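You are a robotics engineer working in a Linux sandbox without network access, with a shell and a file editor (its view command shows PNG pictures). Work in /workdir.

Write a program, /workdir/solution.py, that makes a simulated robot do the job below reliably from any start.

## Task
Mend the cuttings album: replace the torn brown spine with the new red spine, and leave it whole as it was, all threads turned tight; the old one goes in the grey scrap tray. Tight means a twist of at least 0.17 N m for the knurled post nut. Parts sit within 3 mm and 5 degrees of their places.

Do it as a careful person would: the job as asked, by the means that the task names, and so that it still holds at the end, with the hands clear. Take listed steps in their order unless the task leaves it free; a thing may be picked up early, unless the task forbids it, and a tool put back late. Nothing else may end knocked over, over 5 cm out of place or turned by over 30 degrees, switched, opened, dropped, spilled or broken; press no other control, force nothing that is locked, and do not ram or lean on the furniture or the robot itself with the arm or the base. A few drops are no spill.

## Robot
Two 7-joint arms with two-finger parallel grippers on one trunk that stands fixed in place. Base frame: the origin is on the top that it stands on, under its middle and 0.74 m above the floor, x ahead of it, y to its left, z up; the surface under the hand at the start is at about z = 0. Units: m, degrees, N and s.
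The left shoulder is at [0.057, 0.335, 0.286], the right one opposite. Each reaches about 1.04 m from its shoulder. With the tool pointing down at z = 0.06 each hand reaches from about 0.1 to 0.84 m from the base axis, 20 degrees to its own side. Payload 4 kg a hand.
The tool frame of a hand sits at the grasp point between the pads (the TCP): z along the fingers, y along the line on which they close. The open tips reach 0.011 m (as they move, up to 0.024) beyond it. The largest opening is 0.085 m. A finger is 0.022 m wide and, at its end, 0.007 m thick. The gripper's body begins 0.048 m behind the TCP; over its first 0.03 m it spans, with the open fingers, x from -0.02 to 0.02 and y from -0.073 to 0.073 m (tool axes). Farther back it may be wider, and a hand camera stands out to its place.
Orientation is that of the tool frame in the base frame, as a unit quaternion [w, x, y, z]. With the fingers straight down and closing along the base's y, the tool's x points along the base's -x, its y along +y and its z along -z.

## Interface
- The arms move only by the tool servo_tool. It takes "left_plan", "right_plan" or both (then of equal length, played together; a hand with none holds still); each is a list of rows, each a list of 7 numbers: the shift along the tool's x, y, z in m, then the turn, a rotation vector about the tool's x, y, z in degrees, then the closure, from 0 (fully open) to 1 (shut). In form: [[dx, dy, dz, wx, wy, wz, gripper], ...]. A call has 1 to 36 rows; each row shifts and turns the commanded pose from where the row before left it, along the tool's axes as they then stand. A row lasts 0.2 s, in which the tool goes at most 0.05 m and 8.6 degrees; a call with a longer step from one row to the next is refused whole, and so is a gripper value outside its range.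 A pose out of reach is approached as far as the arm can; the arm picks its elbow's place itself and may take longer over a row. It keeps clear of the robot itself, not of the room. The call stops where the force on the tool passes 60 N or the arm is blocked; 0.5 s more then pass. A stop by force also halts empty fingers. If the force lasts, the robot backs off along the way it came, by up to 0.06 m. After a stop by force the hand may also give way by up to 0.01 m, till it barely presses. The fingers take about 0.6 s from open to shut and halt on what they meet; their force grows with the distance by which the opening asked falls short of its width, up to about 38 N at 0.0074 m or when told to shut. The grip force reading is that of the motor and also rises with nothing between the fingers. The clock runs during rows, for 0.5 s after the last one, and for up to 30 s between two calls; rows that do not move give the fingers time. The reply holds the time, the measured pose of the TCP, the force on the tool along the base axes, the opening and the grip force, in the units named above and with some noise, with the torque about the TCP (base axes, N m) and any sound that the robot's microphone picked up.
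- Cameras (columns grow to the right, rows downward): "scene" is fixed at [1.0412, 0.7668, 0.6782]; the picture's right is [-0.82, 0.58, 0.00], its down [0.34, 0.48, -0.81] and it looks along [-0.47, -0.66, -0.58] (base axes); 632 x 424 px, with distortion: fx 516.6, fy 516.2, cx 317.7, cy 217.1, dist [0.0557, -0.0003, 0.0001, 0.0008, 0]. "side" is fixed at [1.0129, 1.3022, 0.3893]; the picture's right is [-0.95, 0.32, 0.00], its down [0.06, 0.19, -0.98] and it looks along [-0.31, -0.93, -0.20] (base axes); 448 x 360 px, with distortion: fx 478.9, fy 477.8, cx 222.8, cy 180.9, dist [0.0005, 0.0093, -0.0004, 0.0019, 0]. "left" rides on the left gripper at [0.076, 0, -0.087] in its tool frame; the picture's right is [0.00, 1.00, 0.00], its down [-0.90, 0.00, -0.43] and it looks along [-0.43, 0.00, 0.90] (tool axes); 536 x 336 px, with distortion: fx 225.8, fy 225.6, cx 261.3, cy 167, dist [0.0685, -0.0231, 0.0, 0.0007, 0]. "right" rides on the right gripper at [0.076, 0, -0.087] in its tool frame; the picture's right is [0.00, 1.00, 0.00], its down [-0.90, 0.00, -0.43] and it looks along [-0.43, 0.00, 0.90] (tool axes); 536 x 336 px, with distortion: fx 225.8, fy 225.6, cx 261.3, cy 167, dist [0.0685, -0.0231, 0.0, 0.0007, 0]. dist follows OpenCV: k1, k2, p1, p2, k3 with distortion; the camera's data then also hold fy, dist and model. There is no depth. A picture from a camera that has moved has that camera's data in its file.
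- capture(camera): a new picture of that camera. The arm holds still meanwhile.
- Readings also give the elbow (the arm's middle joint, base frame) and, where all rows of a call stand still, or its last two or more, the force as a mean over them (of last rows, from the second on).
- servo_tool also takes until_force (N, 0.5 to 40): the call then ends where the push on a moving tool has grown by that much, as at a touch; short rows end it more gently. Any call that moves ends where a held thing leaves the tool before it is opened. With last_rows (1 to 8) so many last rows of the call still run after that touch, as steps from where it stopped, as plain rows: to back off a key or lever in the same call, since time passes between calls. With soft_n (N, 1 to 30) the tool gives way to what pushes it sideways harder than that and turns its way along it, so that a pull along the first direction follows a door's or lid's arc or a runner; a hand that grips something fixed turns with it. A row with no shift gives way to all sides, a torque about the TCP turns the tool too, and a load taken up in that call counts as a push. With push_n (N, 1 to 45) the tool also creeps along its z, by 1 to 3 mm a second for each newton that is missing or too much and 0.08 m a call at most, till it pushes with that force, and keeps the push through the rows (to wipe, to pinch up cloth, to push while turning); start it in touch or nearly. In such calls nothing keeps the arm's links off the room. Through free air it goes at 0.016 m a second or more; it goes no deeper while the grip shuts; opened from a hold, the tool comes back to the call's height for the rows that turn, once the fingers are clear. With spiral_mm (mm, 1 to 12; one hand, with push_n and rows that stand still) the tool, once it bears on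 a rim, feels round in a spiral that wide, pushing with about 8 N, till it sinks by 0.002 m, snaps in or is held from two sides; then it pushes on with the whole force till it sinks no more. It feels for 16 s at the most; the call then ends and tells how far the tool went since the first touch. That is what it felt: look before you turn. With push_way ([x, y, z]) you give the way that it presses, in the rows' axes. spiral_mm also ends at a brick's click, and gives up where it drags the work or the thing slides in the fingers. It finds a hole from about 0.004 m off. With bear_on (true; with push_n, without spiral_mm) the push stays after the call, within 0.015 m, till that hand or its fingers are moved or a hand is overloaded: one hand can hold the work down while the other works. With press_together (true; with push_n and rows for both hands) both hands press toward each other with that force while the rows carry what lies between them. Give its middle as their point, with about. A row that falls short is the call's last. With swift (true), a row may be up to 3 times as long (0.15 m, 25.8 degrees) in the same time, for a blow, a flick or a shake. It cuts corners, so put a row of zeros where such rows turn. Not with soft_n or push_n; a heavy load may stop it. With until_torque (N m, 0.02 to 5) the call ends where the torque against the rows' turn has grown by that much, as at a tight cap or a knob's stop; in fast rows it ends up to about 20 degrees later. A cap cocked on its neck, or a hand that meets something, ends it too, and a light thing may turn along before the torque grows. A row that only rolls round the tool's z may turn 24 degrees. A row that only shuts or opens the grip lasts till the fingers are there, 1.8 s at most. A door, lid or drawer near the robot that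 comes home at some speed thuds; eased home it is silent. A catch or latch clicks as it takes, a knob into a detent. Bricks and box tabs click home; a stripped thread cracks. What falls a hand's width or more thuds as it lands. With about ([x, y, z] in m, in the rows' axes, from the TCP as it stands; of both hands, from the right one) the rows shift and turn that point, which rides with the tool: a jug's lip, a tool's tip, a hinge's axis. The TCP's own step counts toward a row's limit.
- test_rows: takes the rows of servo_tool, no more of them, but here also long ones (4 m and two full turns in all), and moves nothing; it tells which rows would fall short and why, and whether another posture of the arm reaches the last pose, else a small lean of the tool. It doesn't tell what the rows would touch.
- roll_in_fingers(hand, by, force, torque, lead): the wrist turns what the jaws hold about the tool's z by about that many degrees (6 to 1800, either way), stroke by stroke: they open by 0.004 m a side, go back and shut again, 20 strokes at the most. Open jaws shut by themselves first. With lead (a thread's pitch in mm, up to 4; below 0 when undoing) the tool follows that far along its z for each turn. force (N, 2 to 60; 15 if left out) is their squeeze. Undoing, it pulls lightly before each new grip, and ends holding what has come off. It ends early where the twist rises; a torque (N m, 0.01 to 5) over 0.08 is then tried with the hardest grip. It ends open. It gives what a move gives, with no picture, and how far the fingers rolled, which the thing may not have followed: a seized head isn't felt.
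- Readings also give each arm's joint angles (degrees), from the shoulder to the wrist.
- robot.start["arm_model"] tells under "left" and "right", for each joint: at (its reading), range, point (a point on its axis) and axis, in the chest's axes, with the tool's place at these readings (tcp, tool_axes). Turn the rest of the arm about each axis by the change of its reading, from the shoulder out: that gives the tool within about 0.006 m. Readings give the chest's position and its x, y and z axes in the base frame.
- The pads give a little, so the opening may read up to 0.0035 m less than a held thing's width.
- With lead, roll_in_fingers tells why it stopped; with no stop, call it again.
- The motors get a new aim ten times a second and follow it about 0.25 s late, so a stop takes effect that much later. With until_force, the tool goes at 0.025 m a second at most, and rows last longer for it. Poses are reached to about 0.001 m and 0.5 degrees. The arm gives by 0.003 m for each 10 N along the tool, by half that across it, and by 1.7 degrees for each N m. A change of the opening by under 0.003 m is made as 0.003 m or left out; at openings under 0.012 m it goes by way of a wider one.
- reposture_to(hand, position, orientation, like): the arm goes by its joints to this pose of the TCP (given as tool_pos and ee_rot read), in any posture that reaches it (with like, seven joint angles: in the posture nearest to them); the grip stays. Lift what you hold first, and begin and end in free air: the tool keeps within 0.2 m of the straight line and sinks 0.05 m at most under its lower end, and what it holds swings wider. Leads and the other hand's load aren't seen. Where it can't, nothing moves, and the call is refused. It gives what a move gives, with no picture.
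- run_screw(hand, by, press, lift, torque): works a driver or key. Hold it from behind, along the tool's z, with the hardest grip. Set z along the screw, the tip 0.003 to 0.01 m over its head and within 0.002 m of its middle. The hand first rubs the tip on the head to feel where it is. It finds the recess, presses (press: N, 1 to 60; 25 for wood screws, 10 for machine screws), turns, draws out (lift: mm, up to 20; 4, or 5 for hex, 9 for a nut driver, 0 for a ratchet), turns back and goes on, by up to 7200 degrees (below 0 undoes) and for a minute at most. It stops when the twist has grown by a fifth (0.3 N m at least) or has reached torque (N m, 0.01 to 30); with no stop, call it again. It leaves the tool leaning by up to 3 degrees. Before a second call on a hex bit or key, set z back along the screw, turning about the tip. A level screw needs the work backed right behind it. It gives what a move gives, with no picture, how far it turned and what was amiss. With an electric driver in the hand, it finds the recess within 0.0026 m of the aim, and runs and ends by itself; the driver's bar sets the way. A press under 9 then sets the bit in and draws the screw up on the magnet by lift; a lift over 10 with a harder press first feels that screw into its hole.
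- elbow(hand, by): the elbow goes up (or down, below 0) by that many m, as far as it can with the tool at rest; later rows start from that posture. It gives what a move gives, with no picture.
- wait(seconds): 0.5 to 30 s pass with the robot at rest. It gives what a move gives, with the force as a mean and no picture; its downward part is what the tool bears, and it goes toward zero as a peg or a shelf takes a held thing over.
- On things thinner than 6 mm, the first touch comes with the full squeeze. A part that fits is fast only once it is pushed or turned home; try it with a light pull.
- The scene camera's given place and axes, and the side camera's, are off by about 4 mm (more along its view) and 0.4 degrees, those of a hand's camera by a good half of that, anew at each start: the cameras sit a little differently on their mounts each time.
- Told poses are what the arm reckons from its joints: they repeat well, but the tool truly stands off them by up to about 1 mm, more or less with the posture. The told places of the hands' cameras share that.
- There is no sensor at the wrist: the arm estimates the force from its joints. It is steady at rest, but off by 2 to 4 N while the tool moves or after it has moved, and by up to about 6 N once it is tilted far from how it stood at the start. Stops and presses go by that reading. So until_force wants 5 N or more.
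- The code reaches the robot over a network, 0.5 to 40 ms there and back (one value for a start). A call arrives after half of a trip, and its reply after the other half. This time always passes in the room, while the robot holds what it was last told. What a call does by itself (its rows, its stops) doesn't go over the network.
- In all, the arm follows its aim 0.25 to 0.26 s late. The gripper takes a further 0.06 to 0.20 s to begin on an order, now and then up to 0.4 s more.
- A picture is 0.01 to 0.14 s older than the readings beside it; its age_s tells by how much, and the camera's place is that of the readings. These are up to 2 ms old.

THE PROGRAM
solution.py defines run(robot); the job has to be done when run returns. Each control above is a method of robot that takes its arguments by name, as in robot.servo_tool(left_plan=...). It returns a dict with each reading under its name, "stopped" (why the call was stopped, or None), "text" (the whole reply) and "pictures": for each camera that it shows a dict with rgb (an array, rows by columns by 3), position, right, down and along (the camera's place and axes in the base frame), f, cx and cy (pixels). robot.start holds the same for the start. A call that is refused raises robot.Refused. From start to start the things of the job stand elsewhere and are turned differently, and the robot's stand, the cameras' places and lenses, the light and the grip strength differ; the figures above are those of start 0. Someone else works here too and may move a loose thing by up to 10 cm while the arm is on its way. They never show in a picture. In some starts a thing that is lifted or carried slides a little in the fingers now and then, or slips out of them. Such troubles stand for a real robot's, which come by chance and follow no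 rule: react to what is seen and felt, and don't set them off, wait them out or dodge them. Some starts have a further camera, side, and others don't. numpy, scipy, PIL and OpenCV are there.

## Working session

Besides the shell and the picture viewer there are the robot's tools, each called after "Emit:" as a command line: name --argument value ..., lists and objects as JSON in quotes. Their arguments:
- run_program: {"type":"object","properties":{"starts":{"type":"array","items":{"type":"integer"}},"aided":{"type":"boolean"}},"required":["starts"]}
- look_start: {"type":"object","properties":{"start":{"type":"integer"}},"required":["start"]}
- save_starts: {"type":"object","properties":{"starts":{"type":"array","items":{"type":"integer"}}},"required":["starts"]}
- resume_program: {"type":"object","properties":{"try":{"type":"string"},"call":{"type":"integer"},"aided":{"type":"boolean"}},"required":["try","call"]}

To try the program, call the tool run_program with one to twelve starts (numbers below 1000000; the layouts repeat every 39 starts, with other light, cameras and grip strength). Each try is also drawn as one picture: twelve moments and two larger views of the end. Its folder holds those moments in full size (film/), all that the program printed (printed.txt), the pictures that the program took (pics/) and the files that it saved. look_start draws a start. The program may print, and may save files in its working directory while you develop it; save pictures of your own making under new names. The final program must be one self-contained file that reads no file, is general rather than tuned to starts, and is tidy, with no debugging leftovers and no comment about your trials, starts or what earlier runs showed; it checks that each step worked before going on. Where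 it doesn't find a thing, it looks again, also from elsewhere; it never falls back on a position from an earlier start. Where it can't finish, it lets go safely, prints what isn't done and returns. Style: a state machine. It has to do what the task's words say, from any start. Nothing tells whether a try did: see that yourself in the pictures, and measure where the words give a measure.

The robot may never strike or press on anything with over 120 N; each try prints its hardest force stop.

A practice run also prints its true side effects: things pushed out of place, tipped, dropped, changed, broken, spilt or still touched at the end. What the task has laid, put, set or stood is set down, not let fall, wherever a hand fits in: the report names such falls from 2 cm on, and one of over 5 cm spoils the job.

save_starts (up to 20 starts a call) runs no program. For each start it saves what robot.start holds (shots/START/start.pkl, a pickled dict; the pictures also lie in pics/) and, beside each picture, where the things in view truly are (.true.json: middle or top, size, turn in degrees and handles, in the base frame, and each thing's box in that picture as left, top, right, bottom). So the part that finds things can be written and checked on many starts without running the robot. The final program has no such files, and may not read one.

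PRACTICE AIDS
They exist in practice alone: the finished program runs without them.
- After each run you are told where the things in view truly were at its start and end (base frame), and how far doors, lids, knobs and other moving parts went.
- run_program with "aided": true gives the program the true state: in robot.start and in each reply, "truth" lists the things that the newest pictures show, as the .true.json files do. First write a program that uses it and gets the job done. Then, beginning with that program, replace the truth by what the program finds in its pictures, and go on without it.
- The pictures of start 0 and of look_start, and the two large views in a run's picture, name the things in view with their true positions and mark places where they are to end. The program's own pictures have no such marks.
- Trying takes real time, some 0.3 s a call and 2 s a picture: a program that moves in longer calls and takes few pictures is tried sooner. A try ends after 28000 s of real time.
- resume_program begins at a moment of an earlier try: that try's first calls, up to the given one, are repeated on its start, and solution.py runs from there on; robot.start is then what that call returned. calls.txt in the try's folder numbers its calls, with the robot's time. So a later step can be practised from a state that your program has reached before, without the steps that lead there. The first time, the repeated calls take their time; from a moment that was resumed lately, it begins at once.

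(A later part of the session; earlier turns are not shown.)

```bash
cd /workdir; wc -l src/*.py; cat src/a_geom.py src/b_arm.py src/c_view.py src/d_shape.py
```

```text
   82 src/a_geom.py
  235 src/b_arm.py
  103 src/c_view.py
  131 src/d_shape.py
  159 src/e_fit.py
  275 src/f_things.py
  323 src/g_hands.py
  182 src/h_job.py
 1490 total
"""Mend the cuttings album: swap the torn brown spine for the new red one."""
import collections
import contextlib
import enum
import itertools
import typing

import cv2
import numpy as np
from scipy.spatial.transform import Rotation

X, Y, Z = np.eye(3)


# ---------------------------------------------------------------- geometry

def turn(vector):
    """Rotation matrix of a rotation vector in degrees."""
    return cv2.Rodrigues(np.radians(np.asarray(vector, float)))[0]


def turn_of(matrix):
    """Rotation vector, in degrees, of a rotation matrix."""
    return Rotation.from_matrix(matrix).as_rotvec(degrees=True)


def frame(position=(0, 0, 0), rotation=np.eye(3)):
    pose = np.eye(4)
    pose[:3, :3], pose[:3, 3] = rotation, position
    return pose


def shift(x=0.0, y=0.0, z=0.0):
    return frame((x, y, z))


def spin(axis, degrees):
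    return frame(rotation=turn(axis * degrees))


def inverse(pose):
    return frame(-pose[:3, :3].T @ pose[:3, 3], pose[:3, :3].T)


def apply(pose, points):
    return np.asarray(points, float) @ pose[:3, :3].T + pose[:3, 3]


def heading(pose):
    return np.degrees(np.arctan2(pose[1, 0], pose[0, 0]))


def tilt(pose):
    return np.degrees(np.arccos(np.clip(pose[2, 2], -1, 1)))


def wrap(degrees):
    return (degrees + 180.0) % 360.0 - 180.0


def gap(a, b):
    """Distance in m and angle in degrees between two poses."""
    return np.linalg.norm(a[:3, 3] - b[:3, 3]), np.linalg.norm(turn_of(a[:3, :3].T @ b[:3, :3]))


def at_height(pose, z):
    return shift(z=z - pose[2, 3]) @ pose


def swivelled(pose, degrees):
    """The pose turned on the spot about the vertical."""
    return frame(pose[:3, 3], turn(degrees * Z) @ pose[:3, :3])


def unit(vector):
    return vector / np.linalg.norm(vector, axis=-1, keepdims=True)


class Trouble(Exception):
    """A step did not go as planned."""


# ---------------------------------------------------------------- arms

FULL_OPENING = 0.085
FINGERS_DOWN = frame(rotation=np.diag([-1.0, 1.0, -1.0]))
WRIST = np.array([0, 0, -0.3095])
HAND = np.array([(0, 0, 0), (0.076, 0, -0.087), WRIST])  # the TCP, the camera and the wrist
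STRAIGHT, LONGEST, SHORTEST = 0.76, 0.724, 0.27  # from shoulder to wrist: stretched out, and the workable range
HIGH = 0.33  # tool height that clears everything on the table
TIPPING = 0.23  # tool height at which a held spine can be swung end over end
IDLE = {"left": (0.36, 0.50, HIGH), "right": (0.30, -0.28, HIGH)}  # a wall stands close on the right


def tip_reach(opening):
    """How far the finger tips stand beyond the TCP at this opening."""
    return float(np.interp(opening, [0, .015, .025, .033, .044, .055, .07, .085],
                           [.0243, .0245, .0241, .0234, .0222, .0203, .0165, .0111]))


def plumb(tool):
    """The tool's pose with the fingers straight down."""
    return shift(*tool[:3, 3]) @ spin(Z, heading(tool) + 180) @ FINGERS_DOWN


def path_between(a, b, yaw, step):
    """Poses on the straight way from a to b, turning by yaw about the vertical."""
    bend = turn_of(a[:3, :3].T @ turn(-yaw * Z) @ b[:3, :3])
    way = b[:3, 3] - a[:3, 3]
    count = int(max(np.linalg.norm(way) / step, (abs(yaw) + np.linalg.norm(bend)) / 7.5)) + 1
    return [frame(a[:3, 3] + way * t, turn(yaw * t * Z) @ a[:3, :3] @ turn(bend * t))
            for t in np.arange(1, count + 1) / count]


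class Arm:
    """One arm with its camera, moved by absolute poses of its tool."""

    def __init__(self, cell, side):
        self.cell, self.side = cell, side
        start = cell.readings
        chest = frame(start["chest position"], np.array(start["chest axes"]).T)
        model = start["arm_model"][side]
        joints = apply(chest, model["point"])
        self.base_sense = np.sign(model["axis"][0][2])
        self.wrist_sense = np.sign(np.dot(model["axis"][6], model["tool_axes"][2]))
        self.shoulder = np.r_[joints[0, :2], joints[1, 2]]
        self.other_base = self.shoulder[:2] * [1, -1]
        self.other_hand = next(place[:2] for name, place in IDLE.items() if name != side)
        view = View(start["pictures"][side])
        self.lever, self.wood = (view.told[:3, 3] - self.pose[:3, 3]) @ view.told[:3, :3], view.wood
        self.mount, self.asked, self.load, self.dead_ends = np.eye(4), FULL_OPENING, None, []

    def reading(self, name):
        return self.cell.readings[f"{self.side}_{name}"]

    @property
    def pose(self):
        w, x, y, z = self.reading("ee_rot")
        return frame(self.reading("tool_pos"), Rotation.from_quat([x, y, z, w]).as_matrix())

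    @property
    def opening(self):
        return self.reading("grip_width")

    @property
    def holding(self):
        return self.load is not None and self.opening > max(self.load.hold.width - 0.006, self.load.hold.width / 2)

    def look(self):
        view = View(self.cell.picture(self.side), self.mount, self.wood)
        view.told[:3, 3] = self.pose[:3, 3] + view.told[:3, :3] @ self.lever
        return view.hide(self.pose, finger_hulls(self.opening))

    def azimuth(self, pose):
        x, y, _ = apply(pose, WRIST) - self.shoulder
        return np.degrees(np.arctan2(y, x))

    def twist(self, pose):
        """The angle of the last joint with the tool at this pose and the elbow up."""
        return wrap(self.azimuth(pose) - heading(pose))

    def upright(self, position, twist):
        pose = shift(*position) @ FINGERS_DOWN
        return pose @ spin(Z, twist - self.twist(pose))

    def nearer(self, pose):
        """The pose, drawn in towards the shoulder as far as is needed to reach it."""
        way = apply(pose, WRIST) - self.shoulder
        return shift(*way[:2] * min(0.0, np.sqrt(LONGEST ** 2 - way[2] ** 2) / np.hypot(*way[:2]) - 1)) @ pose

    def strain(self, pose):
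        """How awkward a pose is: nothing where it is easy, tens where it is out of reach."""
        hand, twist = apply(pose, HAND), abs(self.twist(pose))
        way = hand[2] - self.shoulder
        stretch, inward = np.linalg.norm(way), -pose[:2, 2] @ unit(way[:2])
        dip = np.arccos(min(1.0, stretch / STRAIGHT)) - np.arcsin(way[2] / stretch)  # of the forearm
        bend = np.degrees(np.arccos(np.r_[unit(way[:2]) * np.cos(dip), -np.sin(dip)] @ pose[:3, 2]))  # of the wrist
        excess = [40 * (stretch - 0.70), 2000 * (stretch - LONGEST), 40 * (0.32 - stretch), 2000 * (SHORTEST - stretch),
                  (twist - 120) / 20, twist - 155, bend + 25 * inward - 104, (20 - bend) / 3,
                  200 * (0.19 - np.linalg.norm(hand[2, :2] - self.other_hand)),
                  *60 * (0.17 - np.linalg.norm(hand[:, :2] - self.other_base, axis=1)),
                  *60 * (0.12 - np.linalg.norm(hand[:, :2], axis=1)),
                  *(8 - 70 * np.abs(hand - dead_end).max() for dead_end in self.dead_ends)]
        return np.maximum(excess, 0).sum()

    def play(self, poses, **options):
        """Run through poses. Only a guarded move may end early; returns whether it did."""
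        for first in range(0, len(poses), 36):
            leg, rows = [self.pose, *poses[first:first + 36]], []
            for a, b in zip(leg, leg[1:]):
                change = inverse(a) @ b
                rows.append([*change[:3, 3], *turn_of(change[:3, :3]), 1 - self.asked / FULL_OPENING])
            stopped = self.cell.call("servo_tool", **{f"{self.side}_plan": np.round(rows, 6).tolist()}, **options)["stopped"]
            if self.load and not self.holding:
                raise Trouble(f"the {self.load.name} slipped out of the fingers")
            if stopped and options:
                return True
            if stopped or np.any(np.greater(gap(self.pose, leg[-1]), (0.02, 10))):
                self.dead_ends.append(apply(leg[-1], HAND))
                raise Trouble(f"the {self.side} arm did not get through: {stopped or 'it fell short'}")
        return False

    def move(self, goal, step=0.04, **options):
        return self.play(path_between(self.pose, goal, wrap(heading(goal) - heading(self.pose)), step), **options)

    def settle(self, goal):
        """Move to a pose and correct until the readings agree with it."""
        for _ in range(4):
            distance, angle = gap(self.pose, goal)
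            if distance < 0.0003 and angle < 0.12:
                return
            self.move(goal, 0.02)
        if gap(self.pose, goal)[0] > 0.003:
            raise Trouble(f"the {self.side} arm does not reach")

    def feel(self, goal, force=6.0):
        """Move gently until something resists; returns how far above the goal the tool stands."""
        self.move(goal, 0.002, until_force=force)
        return self.pose[2, 3] - goal[2, 3]

    @property
    def wound(self):
        """The present twist, counted on beyond half a turn."""
        joint = self.wrist_sense * self.reading("joint angles")[6]
        return joint + wrap(self.twist(self.pose) - joint)

    def raise_elbow(self):
        """Turning the tool swings the elbow out to the side; bring it back over the arm's line."""
        line = unit(apply(self.pose, WRIST) - self.shoulder)
        side, elbow = unit(np.cross(Z, line)), self.reading("elbow") - self.shoulder
        if abs(elbow @ side) > max(0.04, 0.3 * elbow @ np.cross(line, side)) and abs(self.wound) < 165:
            self.cell.call("elbow", hand=self.side, by=0.3)

    def swing(self, goal):
        """Move through free air, turning the way round that the wrist allows."""
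        distance, angle = gap(self.pose, goal)
        if distance > 0.001 or angle > 0.5:
            yaw = wrap(self.azimuth(goal) - self.azimuth(self.pose)) + self.wound - self.twist(goal)
            poses = [self.nearer(pose) for pose in path_between(self.pose, goal, yaw, 0.035)]
            for leg in np.array_split(poses, int(abs(yaw) / 42) + 1):
                self.play(leg)
                self.raise_elbow()

    def travel(self, goal, level=0.0):
        """Up, across and down; a steeply leaning tool goes across upright and higher."""
        steep = max(tilt(pose @ FINGERS_DOWN) for pose in (self.pose, goal)) > 38 and gap(self.pose, goal)[1] > 20
        level = max(level, self.pose[2, 3], goal[2, 3], steep * TIPPING)
        first, last = (self.nearer(at_height(pose, level)) for pose in (self.pose, goal))
        if level > self.pose[2, 3] + 0.002:
            self.move(first)
        if steep:
            self.swing(self.nearer(plumb(first)))
            self.cross(self.nearer(plumb(last)))
        self.cross(last)
        self.swing(goal)

    def cross(self, last):
        """Go across at one height, round the other arm's base and with most of the turn left to the end."""
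        first = self.pose
        if abs(self.wound) > 150:
            first = swivelled(first, self.wound - np.clip(self.wound, -140, 140))
            self.swing(first)
        start, way = first[:2, 3], last[:2, 3] - first[:2, 3]
        if np.linalg.norm(way) > 0.15:
            via = start + np.clip((self.other_base - start) @ way / (way @ way), 0.3, 0.7) * way - self.other_base
            detour = max(1.0, 0.19 / np.linalg.norm(via))
            if detour > 1 or abs(wrap(heading(last) - heading(first))) > 30 or self.strain(last) > 1 or self.strain(first) > 1:
                via = shift(*self.other_base + via * detour - start) @ first
                self.swing(swivelled(via, self.azimuth(via) - self.azimuth(first)))
        self.swing(last)

    def grip(self, opening):
        if abs(opening - self.asked) > 0.001:
            self.asked = np.clip(opening, 0, FULL_OPENING)
            self.play([self.pose])

    def roll(self, degrees, **options):
        """Turn what is between the fingers; returns how far they rolled and why they stopped."""
        reply = self.cell.call("roll_in_fingers", hand=self.side, by=degrees, **options)
        self.asked = self.opening
        return reply["fingers rolled"], reply["stopped"] or ""

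    def untangle(self):
        """An arm with its shoulder or its wrist bent backwards soon runs out of turn; put it the usual way round."""
        shoulder, *_, forearm, wrist, _ = self.reading("joint angles")
        if abs(wrap(self.base_sense * shoulder - self.azimuth(self.pose))) < 65 and wrist > 0 and abs(forearm) < 100:
            return
        with contextlib.suppress(Trouble):
            self.move(at_height(self.pose, HIGH))
        goal = self.upright(self.pose[:3, 3], np.clip(self.wound, -120, 120))
        joints = [self.base_sense * self.azimuth(goal), 20, 0, 90, 0, 70, self.wrist_sense * self.twist(goal)]
        self.cell.call("reposture_to", hand=self.side, position=goal[:3, 3].tolist(), like=np.round(joints).tolist(),
                       orientation=np.roll(Rotation.from_matrix(goal[:3, :3]).as_quat(), 1).tolist())

    def park(self):
        self.travel(self.upright(IDLE[self.side], np.clip(self.wound, -120, 120)))


class Cell:
    """The robot with its latest readings."""

    def __init__(self, robot):
        self.robot, self.readings = robot, dict(robot.start)
        self.arms = [Arm(self, side) for side in ("left", "right")]

    def call(self, name, **arguments):
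        try:
            reply = getattr(self.robot, name)(**arguments)
        except self.robot.Refused as refusal:
            raise Trouble(f"{name} was refused: {refusal}") from refusal
        self.readings.update({key: value for key, value in reply.items() if key.startswith(("left_", "right_", "clock"))})
        return reply

    def picture(self, camera):
        return self.call("capture", camera=camera)["pictures"][camera]


# ---------------------------------------------------------------- pictures

def ramp(value, zero, one):
    return np.clip((value - zero) / (one - zero), 0, 1)


def tones(rgb):
    """Each pixel's warmth, yellowness and brightness, on logarithmic scales."""
    red, green, blue = np.moveaxis(np.log(cv2.GaussianBlur(rgb, (0, 0), 0.7) + 8), -1, 0)
    return np.array([red - green, green - blue, green])


def wood_tone(rgb):
    """The tones of the table's wood, in a picture that shows plenty of it."""
    warm, yellow, level = all_tones = tones(rgb)
    wood = (warm > 0.06) & (warm < 0.4) & (yellow > 0.1) & (yellow < 0.65) & (level > 4.3) & (rgb[..., 0] < 250)
    if wood.mean() < 0.03:
        return np.array([0.2, 0.33, 5.0])
    wood &= np.abs(warm - np.percentile(warm[wood], 70)) < 0.07  # paper in warm light is less warm than this
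    wood &= level >= np.percentile(level[wood], 40)
    return np.median(all_tones[:, wood], 1) - [0.01, 0.02, 0]


def materials(rgb, wood):
    """How well each pixel fits each material, judged against the tones of the table's wood."""
    warm, yellow, level = tones(rgb) - wood[:, None, None]
    colourless = ramp(warm, -0.03, -0.08) * ramp(warm, -0.34, -0.27)
    glare = ramp(rgb[..., 0], 244, 252)  # with red clipped, only the yellowness tells brass from paper
    maps = {
        "green": ramp(warm, -0.22, -0.32) * ramp(yellow, -0.2, -0.05),
        "pale": np.maximum(colourless * ramp(yellow, 0.2, 0.05) * ramp(level, -1.2, -0.8), glare * ramp(yellow, -0.11, -0.17)),
        "grey": np.maximum(colourless * ramp(yellow, -0.1, -0.2) * ramp(level, 0.0, -0.3), ramp(level, -1.7, -2.1)),
        "brass": np.maximum(ramp(warm - 0.33 * yellow, -0.025, -0.07) * ramp(warm, -0.14, -0.08) * ramp(yellow, -0.1, 0.0)
                            * ramp(level, -1.7, -1.3), glare * ramp(warm, -0.03, -0.08) * ramp(yellow, -0.1, -0.04)),
        "brown": ramp(warm - 0.2 * yellow, 0.04, 0.08) * ramp(warm - yellow, 0.35, 0.2) * ramp(level, -1.9, -1.5),
        "red": ramp(warm - yellow, 0.3, 0.5) * ramp(warm, 0.1, 0.25),
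    }
    maps["cover"] = np.maximum(maps["green"], ramp(level, -0.6, -0.9) * ramp(warm, 0.0, -0.08))
    maps["torn"] = np.maximum(maps["brown"], 0.5 * maps["pale"])
    return {name: value.astype(np.float32) for name, value in maps.items()}


def finger_hulls(opening):
    """Corner points of the two fingers, their links and the palm, in the tool frame."""
    half, tip = opening / 2, tip_reach(opening)
    pad = [(half, tip), (half + 0.008, tip), (half, tip - 0.04), (half + 0.012, tip - 0.04)]
    link = [(half, tip - 0.038), (half + 0.013, tip - 0.034), (half + 0.036, tip - 0.05), (0.07, -0.065),
            (min(half, 0.024), -0.065)]
    palm = list(itertools.product((0, 0.03), (-0.056, -0.065)))
    return [[(x, side * y, z) for y, z in outline for x in (-width, width)]
            for outline, width in ((pad, 0.0115), (link, 0.015), (palm, 0.02)) for side in (1, -1)]


class View:
    """One picture with its camera; mount corrects the camera's told place, and wood its colour cast."""

    def __init__(self, picture, mount=np.eye(4), wood=None):
        self.rgb = np.asarray(picture["rgb"], np.float32)
        axes = np.c_[picture["right"], picture["down"], picture["along"]]
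        self.told, self.mount = frame(picture["position"], turn(turn_of(axes))), mount
        self.focal = np.array([picture["f"], picture.get("fy", picture["f"])])
        self.centre = np.array([picture["cx"], picture["cy"]]) - 0.5
        self.dist = np.asarray(picture.get("dist", np.zeros(5)), float)
        self.size = np.array(self.rgb.shape[1::-1])
        self.hidden = np.zeros(self.rgb.shape[:2], np.uint8)
        self.wood = wood_tone(self.rgb) if wood is None else wood
        self.materials = materials(self.rgb, self.wood)

    @property
    def pose(self):
        return self.told @ self.mount

    def hide(self, pose, hulls):
        for hull in hulls:
            outline = cv2.convexHull(self.project(apply(pose, hull)).round().astype(np.int32))
            cv2.fillConvexPoly(self.hidden, outline, 1)
            cv2.polylines(self.hidden, [outline], True, 1, 5)
        return self

    def project(self, points):
        """Pixels of base-frame points; those behind the camera land far outside."""
        local = apply(inverse(self.pose), points)
        depth = np.maximum(local[..., 2], 1e-3)
        x, y = local[..., 0] / depth, local[..., 1] / depth
        r2 = np.minimum(x * x + y * y, 2.5)
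        k1, k2, p1, p2, k3 = self.dist
        scale = 1 + r2 * (k1 + r2 * (k2 + r2 * k3))
        bent = np.stack([x * scale + 2 * p1 * x * y + p2 * (r2 + 2 * x * x),
                         y * scale + 2 * p2 * x * y + p1 * (r2 + 2 * y * y)], -1)
        return np.where(local[..., 2:] > 0.005, bent * self.focal + self.centre, -1e4)

    def shows(self, pixels, border=2):
        inside = np.all((pixels >= border) & (pixels <= self.size - 1 - border), -1)
        column, row = np.moveaxis(np.clip(pixels, 0, self.size - 1).round().astype(int), -1, 0)
        return inside & (self.hidden[row, column] == 0)

    def sample(self, pixels, material=None):
        """Colours, or the fit to a material, at a two-dimensional array of pixels."""
        grid = np.clip(pixels, -10, 2000).astype(np.float32)
        return cv2.remap(self.materials[material] if material else self.rgb, grid[..., 0], grid[..., 1],
                         cv2.INTER_LINEAR, borderMode=cv2.BORDER_REPLICATE)


# ---------------------------------------------------------------- shapes

POST_X, POST_TOP, COVER_TOP = 0.075, 0.060, 0.032


class Hold(typing.NamedTuple):
    """What the fingers take of a part that lies one way up.

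    top is the middle of its top, with z upwards; height is how high the whole part then stands.
    """

    top: np.ndarray
    width: float
    depth: float
    height: float

    def span(self, roll):
        """The opening at which fingers meet the part if they stand so many degrees out of square to it."""
        return (self.width + 0.004 * np.sin(np.radians(roll))) / np.cos(np.radians(roll))

    def grasp(self, flip=0, lean=0, along=0.0, roll=0.0):
        """The tool's pose in the part's frame, the finger tips' lowest corner just short of the full depth."""
        span, depth = self.span(roll), self.depth - 0.001 - np.sin(np.radians([abs(lean), roll])) @ [0.011, 0.006]
        return (self.top @ shift(y=self.width / 2) @ spin(X, roll) @ shift(0, -span / 2, -depth) @ spin(Z, flip)
                @ shift(along) @ spin(Y, lean) @ shift(z=tip_reach(span)) @ FINGERS_DOWN)


class Shape:
    """Points on the edges of a thing, and the boxes that it fills, in its own frame.

    x runs along the spine and y towards the album's fore-edge. The origin of a part is on its top face
    between the holes; that of the album and the tray is on the table. blur is how many pixels an edge may be off.
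    """

    def __init__(self, material, length, width, middle=0.0, thickness=0.0, height=None, blur=1):
        self.material, self.length, self.width, self.middle = material, length, width, middle
        self.thickness, self.height, self.blur = thickness, height or thickness, blur
        self.centre = np.array([0, middle, -self.height / 2])
        self.holds = [Hold(shift(y=middle), width, thickness, self.height)]
        self.points, self.tangents, self.outward = (np.zeros((0, 3)) for _ in range(3))
        self.faces, self.inside, self.kinds, self.boxes = np.zeros((0, 2, 3)), np.zeros(0, "U8"), np.zeros(0, "U8"), []

    def add(self, points, tangents, outward, faces=(0, 0), material=None, kind="side"):
        """Edge points. With two faces an edge counts on the outline only, without them wherever it shows."""
        def each(value):
            return np.broadcast_to(value, np.shape(points))
        self.points = np.r_[self.points, points]
        self.tangents = np.r_[self.tangents, each(tangents)]
        self.outward = np.r_[self.outward, each(outward)]
        self.faces = np.r_[self.faces, np.stack([each(face) for face in faces], 1)]
        self.inside = np.r_[self.inside, [material or self.material] * len(points)]
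        self.kinds = np.r_[self.kinds, [kind] * len(points)]
        return self

    def line(self, a, b, outward, spacing=0.003, **options):
        a, b = np.array(a, float), np.array(b, float)
        count = int(np.ceil(np.linalg.norm(b - a) / spacing))
        return self.add(a + np.outer((np.arange(count) + 0.5) / count, b - a), unit(b - a), outward, **options)

    def prism(self, section, length):
        """The outline of a (y, z) section, given counter-clockwise, drawn out along x."""
        section = np.c_[np.zeros(len(section)), section]
        for before, corner, after in zip(np.roll(section, 1, 0), section, np.roll(section, -1, 0)):
            first, second = unit(np.cross(corner - before, X)), unit(np.cross(after - corner, X))
            if np.cross(first, second)[0] > 0:
                self.line(corner - X * length / 2, corner + X * length / 2, first + second, faces=(first, second))
            for end in (X, -X):
                self.line(corner + end * length / 2, after + end * length / 2, second + end, 0.002,
                          faces=(second, end), kind="across")
        return self

    def slab(self, length, y, z):
        self.boxes.append(((-length / 2, y[0], z[0]), (length / 2, y[1], z[1])))
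        return self.prism([(y[0], z[0]), (y[1], z[0]), (y[1], z[1]), (y[0], z[1])], length)

    def ring(self, centre, radius, count, face=None):
        """The rim of a face, or without one the rim of a hole."""
        angles = np.linspace(0, 2 * np.pi, count, endpoint=False)
        radial = np.c_[np.cos(angles), np.sin(angles), np.zeros(count)]
        points, tangents = centre + radius * radial, np.cross(Z, radial)
        if face is None:
            return self.add(points, tangents, -radial, kind="hole")
        return self.add(points, tangents, radial + face, faces=(radial, face))

    def post_holes(self):
        for x, z in itertools.product((POST_X, -POST_X), (0, -self.thickness)):
            self.ring(np.array([x, 0, z]), 0.0036, 20)
        return self

    def patch(self, x, y, z, material):
        for end, sign in zip((0, 1), (-1, 1)):
            self.line((x[0], y[end], z), (x[1], y[end], z), sign * Y, 0.002, material=material)
            self.line((x[end], y[0], z), (x[end], y[1], z), sign * X, 0.002, material=material, kind="across")
        return self


def flat_part(material, length, width, thickness):
    return Shape(material, length, width, 0, thickness).slab(length, (-width / 2, width / 2), (-thickness, 0)).post_holes()


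def spine_part(material):
    shape = Shape(material, 0.24, 0.044, -0.002, 0.008, 0.034).post_holes()
    shape.prism([(-0.024, -0.034), (-0.020, -0.034), (-0.020, -0.008), (0.020, -0.008), (0.020, 0), (-0.024, 0)], 0.24)
    shape.boxes = [((-0.12, -0.024, -0.008), (0.12, 0.020, 0)), ((-0.12, -0.024, -0.034), (0.12, -0.020, 0))]
    shape.holds += [Hold(shift(0, -0.022, -0.034) @ spin(X, 180), 0.004, 0.024, 0.034),  # on its back
                    Hold(shift(0, 0.020, -0.004) @ spin(X, -90), 0.008, 0.024, 0.044),  # on its wall
                    Hold(shift(0, -0.024, -0.017) @ spin(X, 90), 0.034, 0.012, 0.044)]  # with its wall on top
    if material == "red":
        for x, side in itertools.product((0.053, -0.053), (1, -1)):
            shape.line((x + side * 0.0013, -0.021, 0), (x + side * 0.0013, 0.017, 0), -side * X, 0.002, kind="across")
    return shape


def album_block():
    """Two boards with the leaves between them, and the label."""
    shape = Shape("cover", 0.24, 0.13, 0.086).patch((-0.0503, 0.0503), (0.0607, 0.1112), COVER_TOP, "pale")
    for board in ((0.001, 0.003), (0.029, 0.0312)):
        shape.slab(0.2397, (-0.019, 0.1508), board)
    shape.boxes.append(((-0.118, -0.019, 0), (0.118, 0.149, 0.03)))
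    return shape


ALBUM = album_block()
TRAY = Shape("grey", 0.29, 0.095, blur=3).slab(0.287, (-0.046, 0.046), (0.003, 0.03))
NUT = Shape("brass", 0.025, 0.025, 0, 0.01).ring(-0.0013 * Z, 0.0121, 48, Z).ring(-0.0092 * Z, 0.0121, 48, -Z)
NUT.ring(0, 0.0034, 20).boxes.append(((-0.011, -0.011, -0.01), (0.011, 0.011, 0)))
BAR = flat_part("brass", 0.21, 0.018, 0.008)
STRIP = flat_part("pale", 0.22, 0.026, 0.006)
BROWN_SPINE, RED_SPINE = spine_part("torn"), spine_part("red")
```

```bash
cd /workdir; cat src/e_fit.py src/f_things.py
```

```text
# ---------------------------------------------------------------- measuring

def behind(points, eye, shape, pose):
    """Which points the boxes of a shape hide from the eye."""
    start, ends = apply(inverse(pose), eye), apply(inverse(pose), points)
    hidden = np.zeros(len(points), bool)
    for low, high in shape.boxes:
        cuts = (np.array([low, high])[:, None] + [[[2e-4]], [[-2e-4]]] - start) / (ends - start + 1e-12)
        enter, leave = cuts.min(0).max(1), cuts.max(0).min(1)
        hidden |= (enter < leave) & (enter < 1) & (leave > 0)
    return hidden


class Trace:
    """The edges of a shape that a view should show, and how strongly it shows one beside each."""

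    def __init__(self, view, shape, pose, reach, others=()):
        eye, rotation = view.pose[:3, 3], pose[:3, :3]
        points = apply(pose, shape.points)
        facing = np.einsum("nfk,nk->nf", shape.faces @ rotation.T, eye - points)
        keep = (facing.prod(1) <= 0) & view.shows(view.project(points), 4)
        for other, where in [(shape, pose), *others]:
            keep[keep] = ~behind(points[keep], eye, other, where)
        self.points, self.kinds = points[keep], shape.kinds[keep]
        self.pixels = view.project(self.points)
        slopes = np.stack([view.project(self.points + 1e-4 * axis) - self.pixels for axis in np.eye(3)], -1) / 1e-4
        along, out = (np.einsum("nik,nk->ni", slopes, way[keep] @ rotation.T) for way in (shape.tangents, shape.outward))
        self.normals = unit(along[:, ::-1] * [1, -1] + 1e-9)
        self.normals *= np.where((self.normals * out).sum(1) < 0, -1, 1)[:, None]
        self.gradient = np.einsum("ni,nik->nk", self.normals, slopes)
        self.offsets = np.arange(-2 * reach, 2 * reach + 1) / 2
        self.strength = self.profile(view, shape.inside[keep]) if keep.any() else np.zeros((0, len(self.offsets)))

    def profile(self, view, inside):
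        steps = np.arange(2 * self.offsets[0] - 4, 2 * self.offsets[-1] + 5) / 2
        grid = self.pixels[:, None] + steps[:, None] * self.normals[:, None]
        aside = (self.normals[:, ::-1] * [1, -1])[:, None]
        colour = sum(view.sample(grid + side * aside) for side in (-1, 0, 1)) / 3
        inner, outer = colour[:, 2:-6], colour[:, 6:-2]
        self.contrast = np.linalg.norm(outer - inner, axis=-1)
        fit = np.zeros(grid.shape[:2])
        for material in set(inside):
            fit[inside == material] = view.sample(grid[inside == material], material)
        relative = self.contrast / (0.5 * np.linalg.norm(outer + inner, axis=-1) + 60)
        gate = (0.1 + 0.9 * fit[:, :-8]) * (1 - 0.5 * fit[:, 8:]) * view.shows(grid[:, 4:-4])
        return np.tanh(relative / 0.2) * gate

    def nearest(self):
        """Offset in pixels and strength of the likeliest edge beside each point."""
        left, middle, right = self.contrast[:, :-2], self.contrast[:, 1:-1], self.contrast[:, 2:]
        score = self.strength[:, 1:-1] * (middle >= left) * (middle > right)
        best = np.argmax(score * np.exp(-(self.offsets[1:-1] / self.offsets[-1]) ** 2), 1)
        left, middle, right, score = (value[np.arange(len(best)), best] for value in (left, middle, right, score))
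        fraction = 0.25 * (right - left) / np.maximum(2 * middle - left - right, 1e-6)
        return self.offsets[best + 1] + np.clip(fraction, -0.25, 0.25), score


def support(views, shape, pose, others=()):
    """The share of the shape's edges that the views bear out; sides, cross edges and holes count alike."""
    traces = [Trace(view, shape, pose, shape.blur, others) for view in views]
    found = np.concatenate([ramp(trace.strength[:, 1:-1].max(1), 0.1, 0.4) for trace in traces])
    kinds = np.concatenate([trace.kinds for trace in traces])
    groups = [found[kinds == kind] for kind in set(shape.kinds)]
    weights = [min(1.0, len(group) / 15) for group in groups]
    return sum(weight * group.mean() for weight, group in zip(weights, groups) if weight) / max(sum(weights), 1.5)


def nudge(change):
    return frame(change[:3], turn(np.degrees(change[3:6])))


def in_radians(spread):
    return np.r_[spread[:3], np.radians(spread[3:])]


def fit_edges(views, shape, guess, spread, reaches, others=(), mount_spread=None):
    """The pose near a guess at which the shape's edges lie on those in the views.

    spread is the doubt about the guess: m along, then degrees about, the shape's axes.
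    With mount_spread the views' common camera mount is corrected too.
    """
    doubt = np.r_[in_radians(spread), in_radians(mount_spread or [0] * 6)]
    state, pose, mount = np.zeros(12), guess, views[0].mount
    for reach in reaches:
        rows, misses, weights = [], [], []
        for view in views:
            trace = Trace(view, shape, pose, reach, others)
            if len(trace.points):
                blocks = []
                for body, sign in ((pose, 1), (view.pose, -1)):
                    push = sign * trace.gradient @ body[:3, :3]
                    blocks += [push, np.cross(apply(inverse(body), trace.points), push)]
                miss, weight = trace.nearest()
                rows.append(np.hstack(blocks) * doubt)
                misses.append(miss)
                weights.append(weight)
        if not rows:
            break
        rows, misses, weights = np.vstack(rows), np.concatenate(misses), np.concatenate(weights)
        step = np.zeros(12)
        for scale in np.geomspace(reach, max(0.5, reach / 6), 6):
            weight = weights / (1 + ((misses - rows @ step) / scale) ** 2) ** 2 / max(1.0, scale) ** 2 / 2
            step = np.linalg.solve((rows.T * weight) @ rows + np.eye(12), (rows.T * weight) @ misses - state)
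        state += step
        pose = guess @ nudge(state[:6] * doubt[:6])
        if mount_spread:
            for view in views:
                view.mount = mount @ nudge(state[6:] * doubt[6:])
    return pose


def measure(views, shape, guess, spread, slide=0.0, others=(), reach=12):
    """Fit a shape near a guess, trying places up to slide along its length; returns the pose and its score."""
    pose = fit_edges(views, shape, guess, spread, [reach, reach * 2 // 3, 4], others)
    if slide:
        places = [pose @ shift(x) for x in sorted(np.arange(-slide, slide + 1e-6, 0.001), key=abs)]
        pose = max(places, key=lambda place: support(views, shape, place, others))
    pose = fit_edges(views, shape, pose, spread, [4, 3, 2, 2], others)
    return pose, support(views, shape, pose, others)


def patches(views, shape, material, height, middle, radius, count, quorum=1):
    """Level poses, best first, at which the shape's footprint stands out in its colour.

    A place counts in full only if quorum views show it.
    """
    cell = np.clip(max(shape.width / 14, radius / 150), 0.001, 0.005)
    half = int((radius + shape.length / 2) / cell) + 8
    steps = np.arange(-half, half + 1) * cell
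    ground = np.stack([*np.meshgrid(middle[0] + steps, middle[1] + steps), np.full((len(steps),) * 2, height)], -1)
    evidence = np.zeros((len(steps), len(steps), 2), np.float32)
    for view in views:
        pixels = view.project(ground)
        evidence += view.shows(pixels)[..., None] * np.dstack([view.sample(pixels, material), np.ones(pixels.shape[:2])])
    evidence /= np.maximum(evidence[..., 1:], (quorum, 1))
    inner = (np.array([shape.length, shape.width]) / cell).astype(int) | 1
    outer = inner + 2 * max(3, int(min(0.4 * shape.width, 0.03) / cell))
    beyond = np.hypot(*np.meshgrid(steps, steps)) > radius
    found = []
    for yaw in np.arange(0, 180, 3.0) if shape.length > shape.width else [0.0]:
        turned = cv2.warpAffine(evidence, cv2.getRotationMatrix2D((half, half), yaw, 1), evidence.shape[:2])
        within, whole = (cv2.boxFilter(turned, -1, tuple(size.tolist()), normalize=False) for size in (inner, outer))
        around = whole - within
        score = (within[..., 0] / np.maximum(within[..., 1], 0.8 * inner.prod())
                 - 0.7 * around[..., 0] / np.maximum(around[..., 1], 0.3 * (outer.prod() - inner.prod())))
        score[beyond] = -1
        for _ in range(count):
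            row, column = np.unravel_index(score.argmax(), score.shape)
            found.append((score[row, column], shift(*middle[:2], height) @ spin(Z, yaw) @ shift(steps[column], steps[row])))
            cv2.rectangle(score, (column, row) - inner // 2, (column, row) + inner // 2, -1, -1)
    best = []
    for score, pose in sorted(found, key=lambda entry: -entry[0]):
        if score > 0.15 / quorum and len(best) < count and all(
                np.any(np.abs(apply(inverse(other), pose[:3, 3])[:2]) > np.array([shape.length, shape.width]) * 0.6)
                for other in best):
            best.append(pose)
    return best




# ---------------------------------------------------------------- things

GOOD_FIT = 0.6
WORK_RADIUS = 0.62
CROSS = ((0, 0), (1, 0), (-1, 0), (0, 1), (0, -1))
ON_A_STAND, ON_ITS_EDGES = shift(0, 0.002, 0.041) @ spin(X, 8), shift(0, 0.011, 0.018) @ spin(X, -33)
SPINE_RESTS = [ON_A_STAND, ON_ITS_EDGES, shift(y=-0.002) @ spin(X, 180),
               shift(0, -0.017, 0.024) @ spin(X, 90), shift(0, 0.017, 0.020) @ spin(X, -90)]


class Thing:
    """Something on the table. Its pose rides with its carrier: the album, an arm, or nothing.

    rests are the ways in which it may lie, seen from the middle of its footprint;
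    seat and park are its place on the posts and its place while the album is apart.
    """

    def __init__(self, name, shape, rests=None, colour=None, top=None, seat=None, park=None):
        self.name, self.shape, self.seat, self.park = name, shape, seat, park
        self.rests = rests or [shift(z=shape.height)]
        self.colour, self.top = colour or shape.material, top or shape.height
        self.carrier, self.local, self.where, self.hold = None, np.eye(4), "unknown", shape.holds[0]

    @property
    def pose(self):
        return self.carrier.pose @ self.local if self.carrier else self.local

    @property
    def footprint(self):
        """The level pose on the table under the thing's middle."""
        return shift(*self.pose[:2, 3]) @ spin(Z, heading(self.pose)) @ shift(y=self.shape.middle)

    @property
    def overturned(self):
        return self.hold is not self.shape.holds[0]

    @property
    def standing(self):
        return self.where == "loose" and abs(self.pose[2, 0]) > 0.9

    @property
    def roll(self):
        """A spine that lies on its two long edges is too steep for the fingers to stand square to it."""
        slope = np.degrees(np.arcsin(np.clip(-self.pose[2, 1], -1, 1)))
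        return 0.0 if self.overturned else float(np.interp(slope, [15, 35, 42, 54], [0, 20, 20, 34]))

    def grasp(self, flip, lean, along):
        return self.hold.grasp(flip, lean, along, self.roll)

    def put(self, pose, carrier=None, where=None):
        self.carrier, self.local = carrier, inverse(carrier.pose) @ pose if carrier else pose
        self.where = where or self.where
        if self.where != "hand":
            upright = pose[2, 2] > (0.47 if pose[2, 1] < 0 else 0.7)
            self.hold = self.shape.holds[0] if upright else max(self.shape.holds, key=lambda hold: (pose @ hold.top)[2, 2])

    def spread(self, along, across, up, lean, yaw):
        """The doubt about a pose, without the ways in which this thing cannot vary."""
        if self.shape is NUT:
            return [along, across, up, lean, lean, 0]
        if self.seat is None:
            return [along, across, 0.0005, 0, 0, yaw]
        return [along, across, up, lean, min(lean, 4), yaw]


class Eyes:
    """Keeps track of where the things are."""

    def __init__(self, cell):
        self.cell, self.arm, self.work_area = cell, None, None
        # Parts that lie on the cover shift the middle of what shows of it.
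        rests = [shift(y=y - ALBUM.middle) for y in (0, 0.014, -0.014, 0.028, -0.028, 0.042)]
        self.album = Thing("album", ALBUM, rests, "green", COVER_TOP)
        self.tray = Thing("scrap tray", TRAY, [shift()], top=0.02)
        self.nuts = [Thing("post nut", NUT, seat=shift(side * POST_X, 0, 0.064), park=shift(side * 0.085, 0.096, 0.042))
                     for side in (1, -1)]
        self.bar = Thing("clamp bar", BAR, seat=shift(z=0.054), park=shift(0, 0.131, 0.040))
        self.strip = Thing("packing strip", STRIP, seat=shift(z=0.046), park=shift(0, 0.062, 0.038))
        # A spine is parked the wrong way round, its flange on the tops of the posts and its wall on the cover.
        perch = shift(0.02, 0, POST_TOP) @ spin(Z, 180) @ spin(X, 4) @ shift(0, -0.007, 0.008)
        self.old, self.new = (Thing(f"{colour} spine", shape, SPINE_RESTS, colour, 0.028, shift(z=0.040), perch)
                              for colour, shape in (("brown", BROWN_SPINE), ("red", RED_SPINE)))
        self.parts = [*self.nuts, self.bar, self.strip, self.old, self.new]
        for part in self.parts[:-1]:
            part.carrier, part.local, part.where = self.album, part.seat, "seat"

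    def use(self, arm):
        """Let one arm work, with the other out of its way."""
        if arm is not self.arm:
            next(other for other in self.cell.arms if other is not arm).park()
            self.arm = arm

    def others(self, thing):
        return [other for other in (self.album, *self.parts) if other is not thing and other.where not in ("unknown", "lost")]

    def fit(self, thing, views, guess, spread, slide=0.0, reach=12):
        others = [(other.shape, guess @ other.local if other.carrier is thing else other.pose) for other in self.others(thing)]
        return measure(views, thing.shape, guess, thing.spread(*spread), slide * (thing.shape is not NUT), others, reach)

    def best_fit(self, thing, views, guesses, *doubt, least=GOOD_FIT, enough=0.9):
        """Fit from one guess after another until one scores enough; returns the best pose, or None."""
        twins = [other.pose for other in self.others(thing) if other.shape is thing.shape]
        best, best_score = None, least
        for guess in guesses:
            pose, score = self.fit(thing, views, guess, *doubt)
            if score > best_score and all(gap(pose, twin)[0] > 0.015 for twin in twins):
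                best, best_score = pose, score
            if best_score > enough:
                break
        return best

    def over_album(self, pose):
        x, y, _ = apply(inverse(self.album.pose), pose[:3, 3])
        return abs(x) < 0.125 and -0.03 < y < 0.155

    def note(self, thing, pose):
        """Record a thing's measured pose, if there is one, and what lying there means."""
        if pose is None:
            return False
        if thing.seat is None:
            thing.put(at_height(pose, 0), None, "loose")
            return True
        seat, is_nut = self.album.pose @ thing.seat, thing.shape is NUT
        x, y, z = apply(inverse(seat), pose[:3, 3])
        if np.hypot(x, y) < (0.004 if is_nut else 0.006) and -0.005 < z < (0.01 if is_nut else 0.004):
            thing.put(seat, self.album, "tight" if thing.where == "tight" else "seat")
        elif self.over_album(pose) and pose[2, 3] > COVER_TOP:
            thing.put(pose, self.album, "park" if gap(self.album.pose @ thing.park, pose)[0] < 0.006 else "loose")
        else:
            ends = apply(inverse(self.tray.pose) @ pose, thing.shape.centre + np.outer([0.5, -0.5], X * thing.shape.length))
            thing.put(pose, None, "tray" if np.all(np.abs(ends) < (0.148, 0.038, 0.033)) else "loose")
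        return True

    def track(self, thing, views):
        """Measure a lying thing where it is thought to be; returns whether it is there."""
        doubt = (0.003, 0.003, 0.001, 2, 1.5) if thing.where in ("loose", "tray") else (0.003, 0.003, 0.0005, 0, 1.5)
        guesses = [thing.pose @ shift(0.005 * x, 0.005 * y) for x, y in CROSS]
        slide = 0.008 * (thing.seat is not None)
        return self.note(thing, self.best_fit(thing, views, guesses, doubt, slide, 9, enough=0.8))

    def track_held(self, part, view):
        """Measure how a part sits in the fingers, where it may have slid or tipped; returns whether it shows."""
        moves = [shift(), shift(z=-0.005), shift(z=0.005)]
        if part.shape is not NUT:
            moves += [spin(Y, pitch) for pitch in (3, -3, 7, -7, 14, -14)]
        if part is self.new and tilt(part.pose) < 10:
            moves.insert(1, shift(y=2 * part.shape.middle) @ spin(Z, 180))
        doubt = (0.004, 0.001, 0.003, 0 if part.shape is NUT else 6 if part.shape.height > 0.02 else 3, 0.7)
        pose = self.best_fit(part, [view], [part.pose @ move for move in moves], doubt, 0.012, 9, least=0.5)
        if pose is not None:
            part.put(pose, part.carrier)
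        return pose is not None

    def guesses(self, thing, views, place):
        """Poses near a place at which to try the thing: on the posts, on the table, or wholly or half on something."""
        near = thing.seat is not None and gap(place, self.album.footprint)[0] < 0.25
        if thing is self.album:
            yield thing.pose
        elif near and thing.where != "unknown":
            seat = self.album.pose @ thing.seat
            yield from (seat, at_height(seat, POST_TOP + thing.shape.thickness), self.album.pose @ thing.park)
        floors = [(0.0, [0])] + [(height, [0]) for height in (COVER_TOP, 0.046, POST_TOP) if near]
        if thing.seat is not None and thing.shape is not NUT:
            floors += [(COVER_TOP, [0])] * (not near) + [(COVER_TOP / 2, [9, -9])]
        for floor, slopes in floors:
            for spot in patches(views, thing.shape, thing.colour, floor + thing.top, place[:2, 3], 0.16, 2):
                away = wrap(heading(place) - heading(spot))
                turns = [away] if thing.shape is NUT else [0, 180] if thing.rests is SPINE_RESTS else [180 * round(away / 180)]
                if floor <= COVER_TOP or self.over_album(spot):
                    for yaw, slope, rest in itertools.product(turns, slopes, thing.rests):
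                        yield at_height(spot, floor) @ spin(Z, yaw) @ spin(Y, slope) @ rest

    def identify(self, thing, views, place):
        """Find a thing in close views of a place, however it lies; returns whether it is there."""
        pose = self.best_fit(thing, views, self.guesses(thing, views, place), (0.01, 0.008, 0.008, 12, 4), 0.024)
        return self.note(thing, pose)

    def look_over(self, place, heights=(0.20, 0.14)):
        """Pictures of a place from the arm that reaches it best, across it and then along it."""
        def viewpoint(arm, height, yaws):
            poses = [at_height(place, height) @ spin(Z, yaw) @ FINGERS_DOWN @ shift(x) for yaw in yaws for x in (0.01, -0.03)]
            return min(poses, key=lambda pose: arm.strain(arm.nearer(pose)))

        self.use(min(self.cell.arms, key=lambda arm: arm.strain(viewpoint(arm, 0.06, (0, 180))) + (arm is not self.arm)))
        views = []
        for height, yaws in zip(heights, ((90, -90), (0, 180))):
            self.arm.travel(self.arm.nearer(viewpoint(self.arm, height, yaws)))
            views.append(self.arm.look())
        return views

    def examine(self, thing, place):
        """Take a close look at a place; returns whether the thing is there."""
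        return self.identify(thing, self.look_over(place), place)

    def overview(self):
        """Pictures from the fixed camera and from both hands as they stand."""
        return [View(self.cell.picture("scene")), *(arm.look() for arm in self.cell.arms)]

    def sightings(self, thing, views, middle, radius):
        """Places round a point that show the thing's colour and size and are safe to go to, likeliest first."""
        stands = [np.zeros(2), *(arm.shoulder[:2] for arm in self.cell.arms)]
        spots = patches(views, thing.shape, thing.colour, thing.top, middle, radius, 6, quorum=2)
        return [at_height(spot, 0) @ spin(Z, 180 * round(wrap(heading(thing.pose) - heading(spot)) / 180)) for spot in spots
                if 0.1 < np.linalg.norm(spot[:2, 3] - stands, axis=1).min() < 0.8]

    def sight(self, thing, views, middle, radius):
        """Place a thing roughly, at its likeliest sighting."""
        spots = self.sightings(thing, views, middle, radius)
        if not spots:
            raise Trouble(f"the {thing.name} is nowhere to be seen")
        thing.put(spots[0] @ thing.rests[0])

    def find(self, thing):
        """Look for a thing where it was last seen, then all over the work area from higher up."""
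        place = thing.footprint
        for _ in range(3):
            if not self.examine(thing, place):
                break
            if gap(place, thing.footprint)[0] < 0.05:
                return
            place = thing.footprint
        views = self.look_over(place, (HIGH, HIGH))
        self.arm.park()
        spots = self.sightings(thing, views + self.overview(), self.work_area, WORK_RADIUS)
        for spot in sorted(spots, key=lambda spot: gap(spot, place)[0]):
            if self.identify(thing, self.look_over(spot, (HIGH, HIGH)), spot) and self.examine(thing, thing.footprint):
                return
        thing.where = "lost"
        raise Trouble(f"the {thing.name} is nowhere to be seen")

    def follow(self, thing, view):
        """Keep up with the album or the tray without moving a full hand; returns whether it was measured closely."""
        if self.track(thing, [view]) or self.identify(thing, [view], thing.footprint):
            return True
        self.sight(thing, self.overview(), thing.footprint[:2, 3], 0.15)
        return False

    def confirm(self, part):
        """Look at a part that was laid down; only seeing it elsewhere counts against the touch."""
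        views, where = [self.arm.look()], part.where
        if part.carrier:
            self.track(self.album, views)
        if not self.track(part, views) or part.where != where:
            self.examine(part, part.footprint)
        if part.where != where:
            raise Trouble(f"the {part.name} is not where it was laid")

    def calibrate(self, arm):
        """Measure the album, and with it how this arm's camera sits, from four sides."""
        self.use(arm)
        middle = self.album.footprint[:2, 3]
        views, sense = [], np.copysign(1, arm.wound)
        for twist, height in ((115, 0.18), (40, 0.125), (-35, 0.17), (-110, 0.12)):
            arm.travel(arm.nearer(arm.upright((*middle, height), twist * sense)))
            views.append(arm.look())
        fits = [(0.0, None, None)]
        for spot in patches(views, ALBUM, "green", COVER_TOP, middle, 0.16, 1):
            for yaw in (0, 180):
                self.album.put(at_height(spot, 0) @ spin(Z, yaw) @ self.album.rests[0])
                others = [(other.shape, other.pose) for other in self.others(self.album)]
                for view in views:
                    view.mount = np.eye(4)
                self.album.put(fit_edges(views, ALBUM, self.album.pose, [0.01, 0.01, 0, 0, 0, 3], [12, 12, 8, 4, 3, 2, 2],
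                                         others, [0.003, 0.003, 0.004, 0.3, 0.3, 0.3]))
                worst = min(support([view], ALBUM, self.album.pose, others) for view in views)
                bar = self.fit(self.bar, views, self.bar.pose, (0.002, 0.002, 0.001, 0, 0.5), reach=6)[1]
                fits.append((min(worst, bar + 0.25), self.album.pose, views[0].mount))
        score, pose, mount = max(fits, key=lambda fit: fit[0])
        if score:
            self.album.put(pose, where="loose")
        if score < GOOD_FIT:
            raise Trouble("the album does not show clearly")
        arm.mount = mount
```

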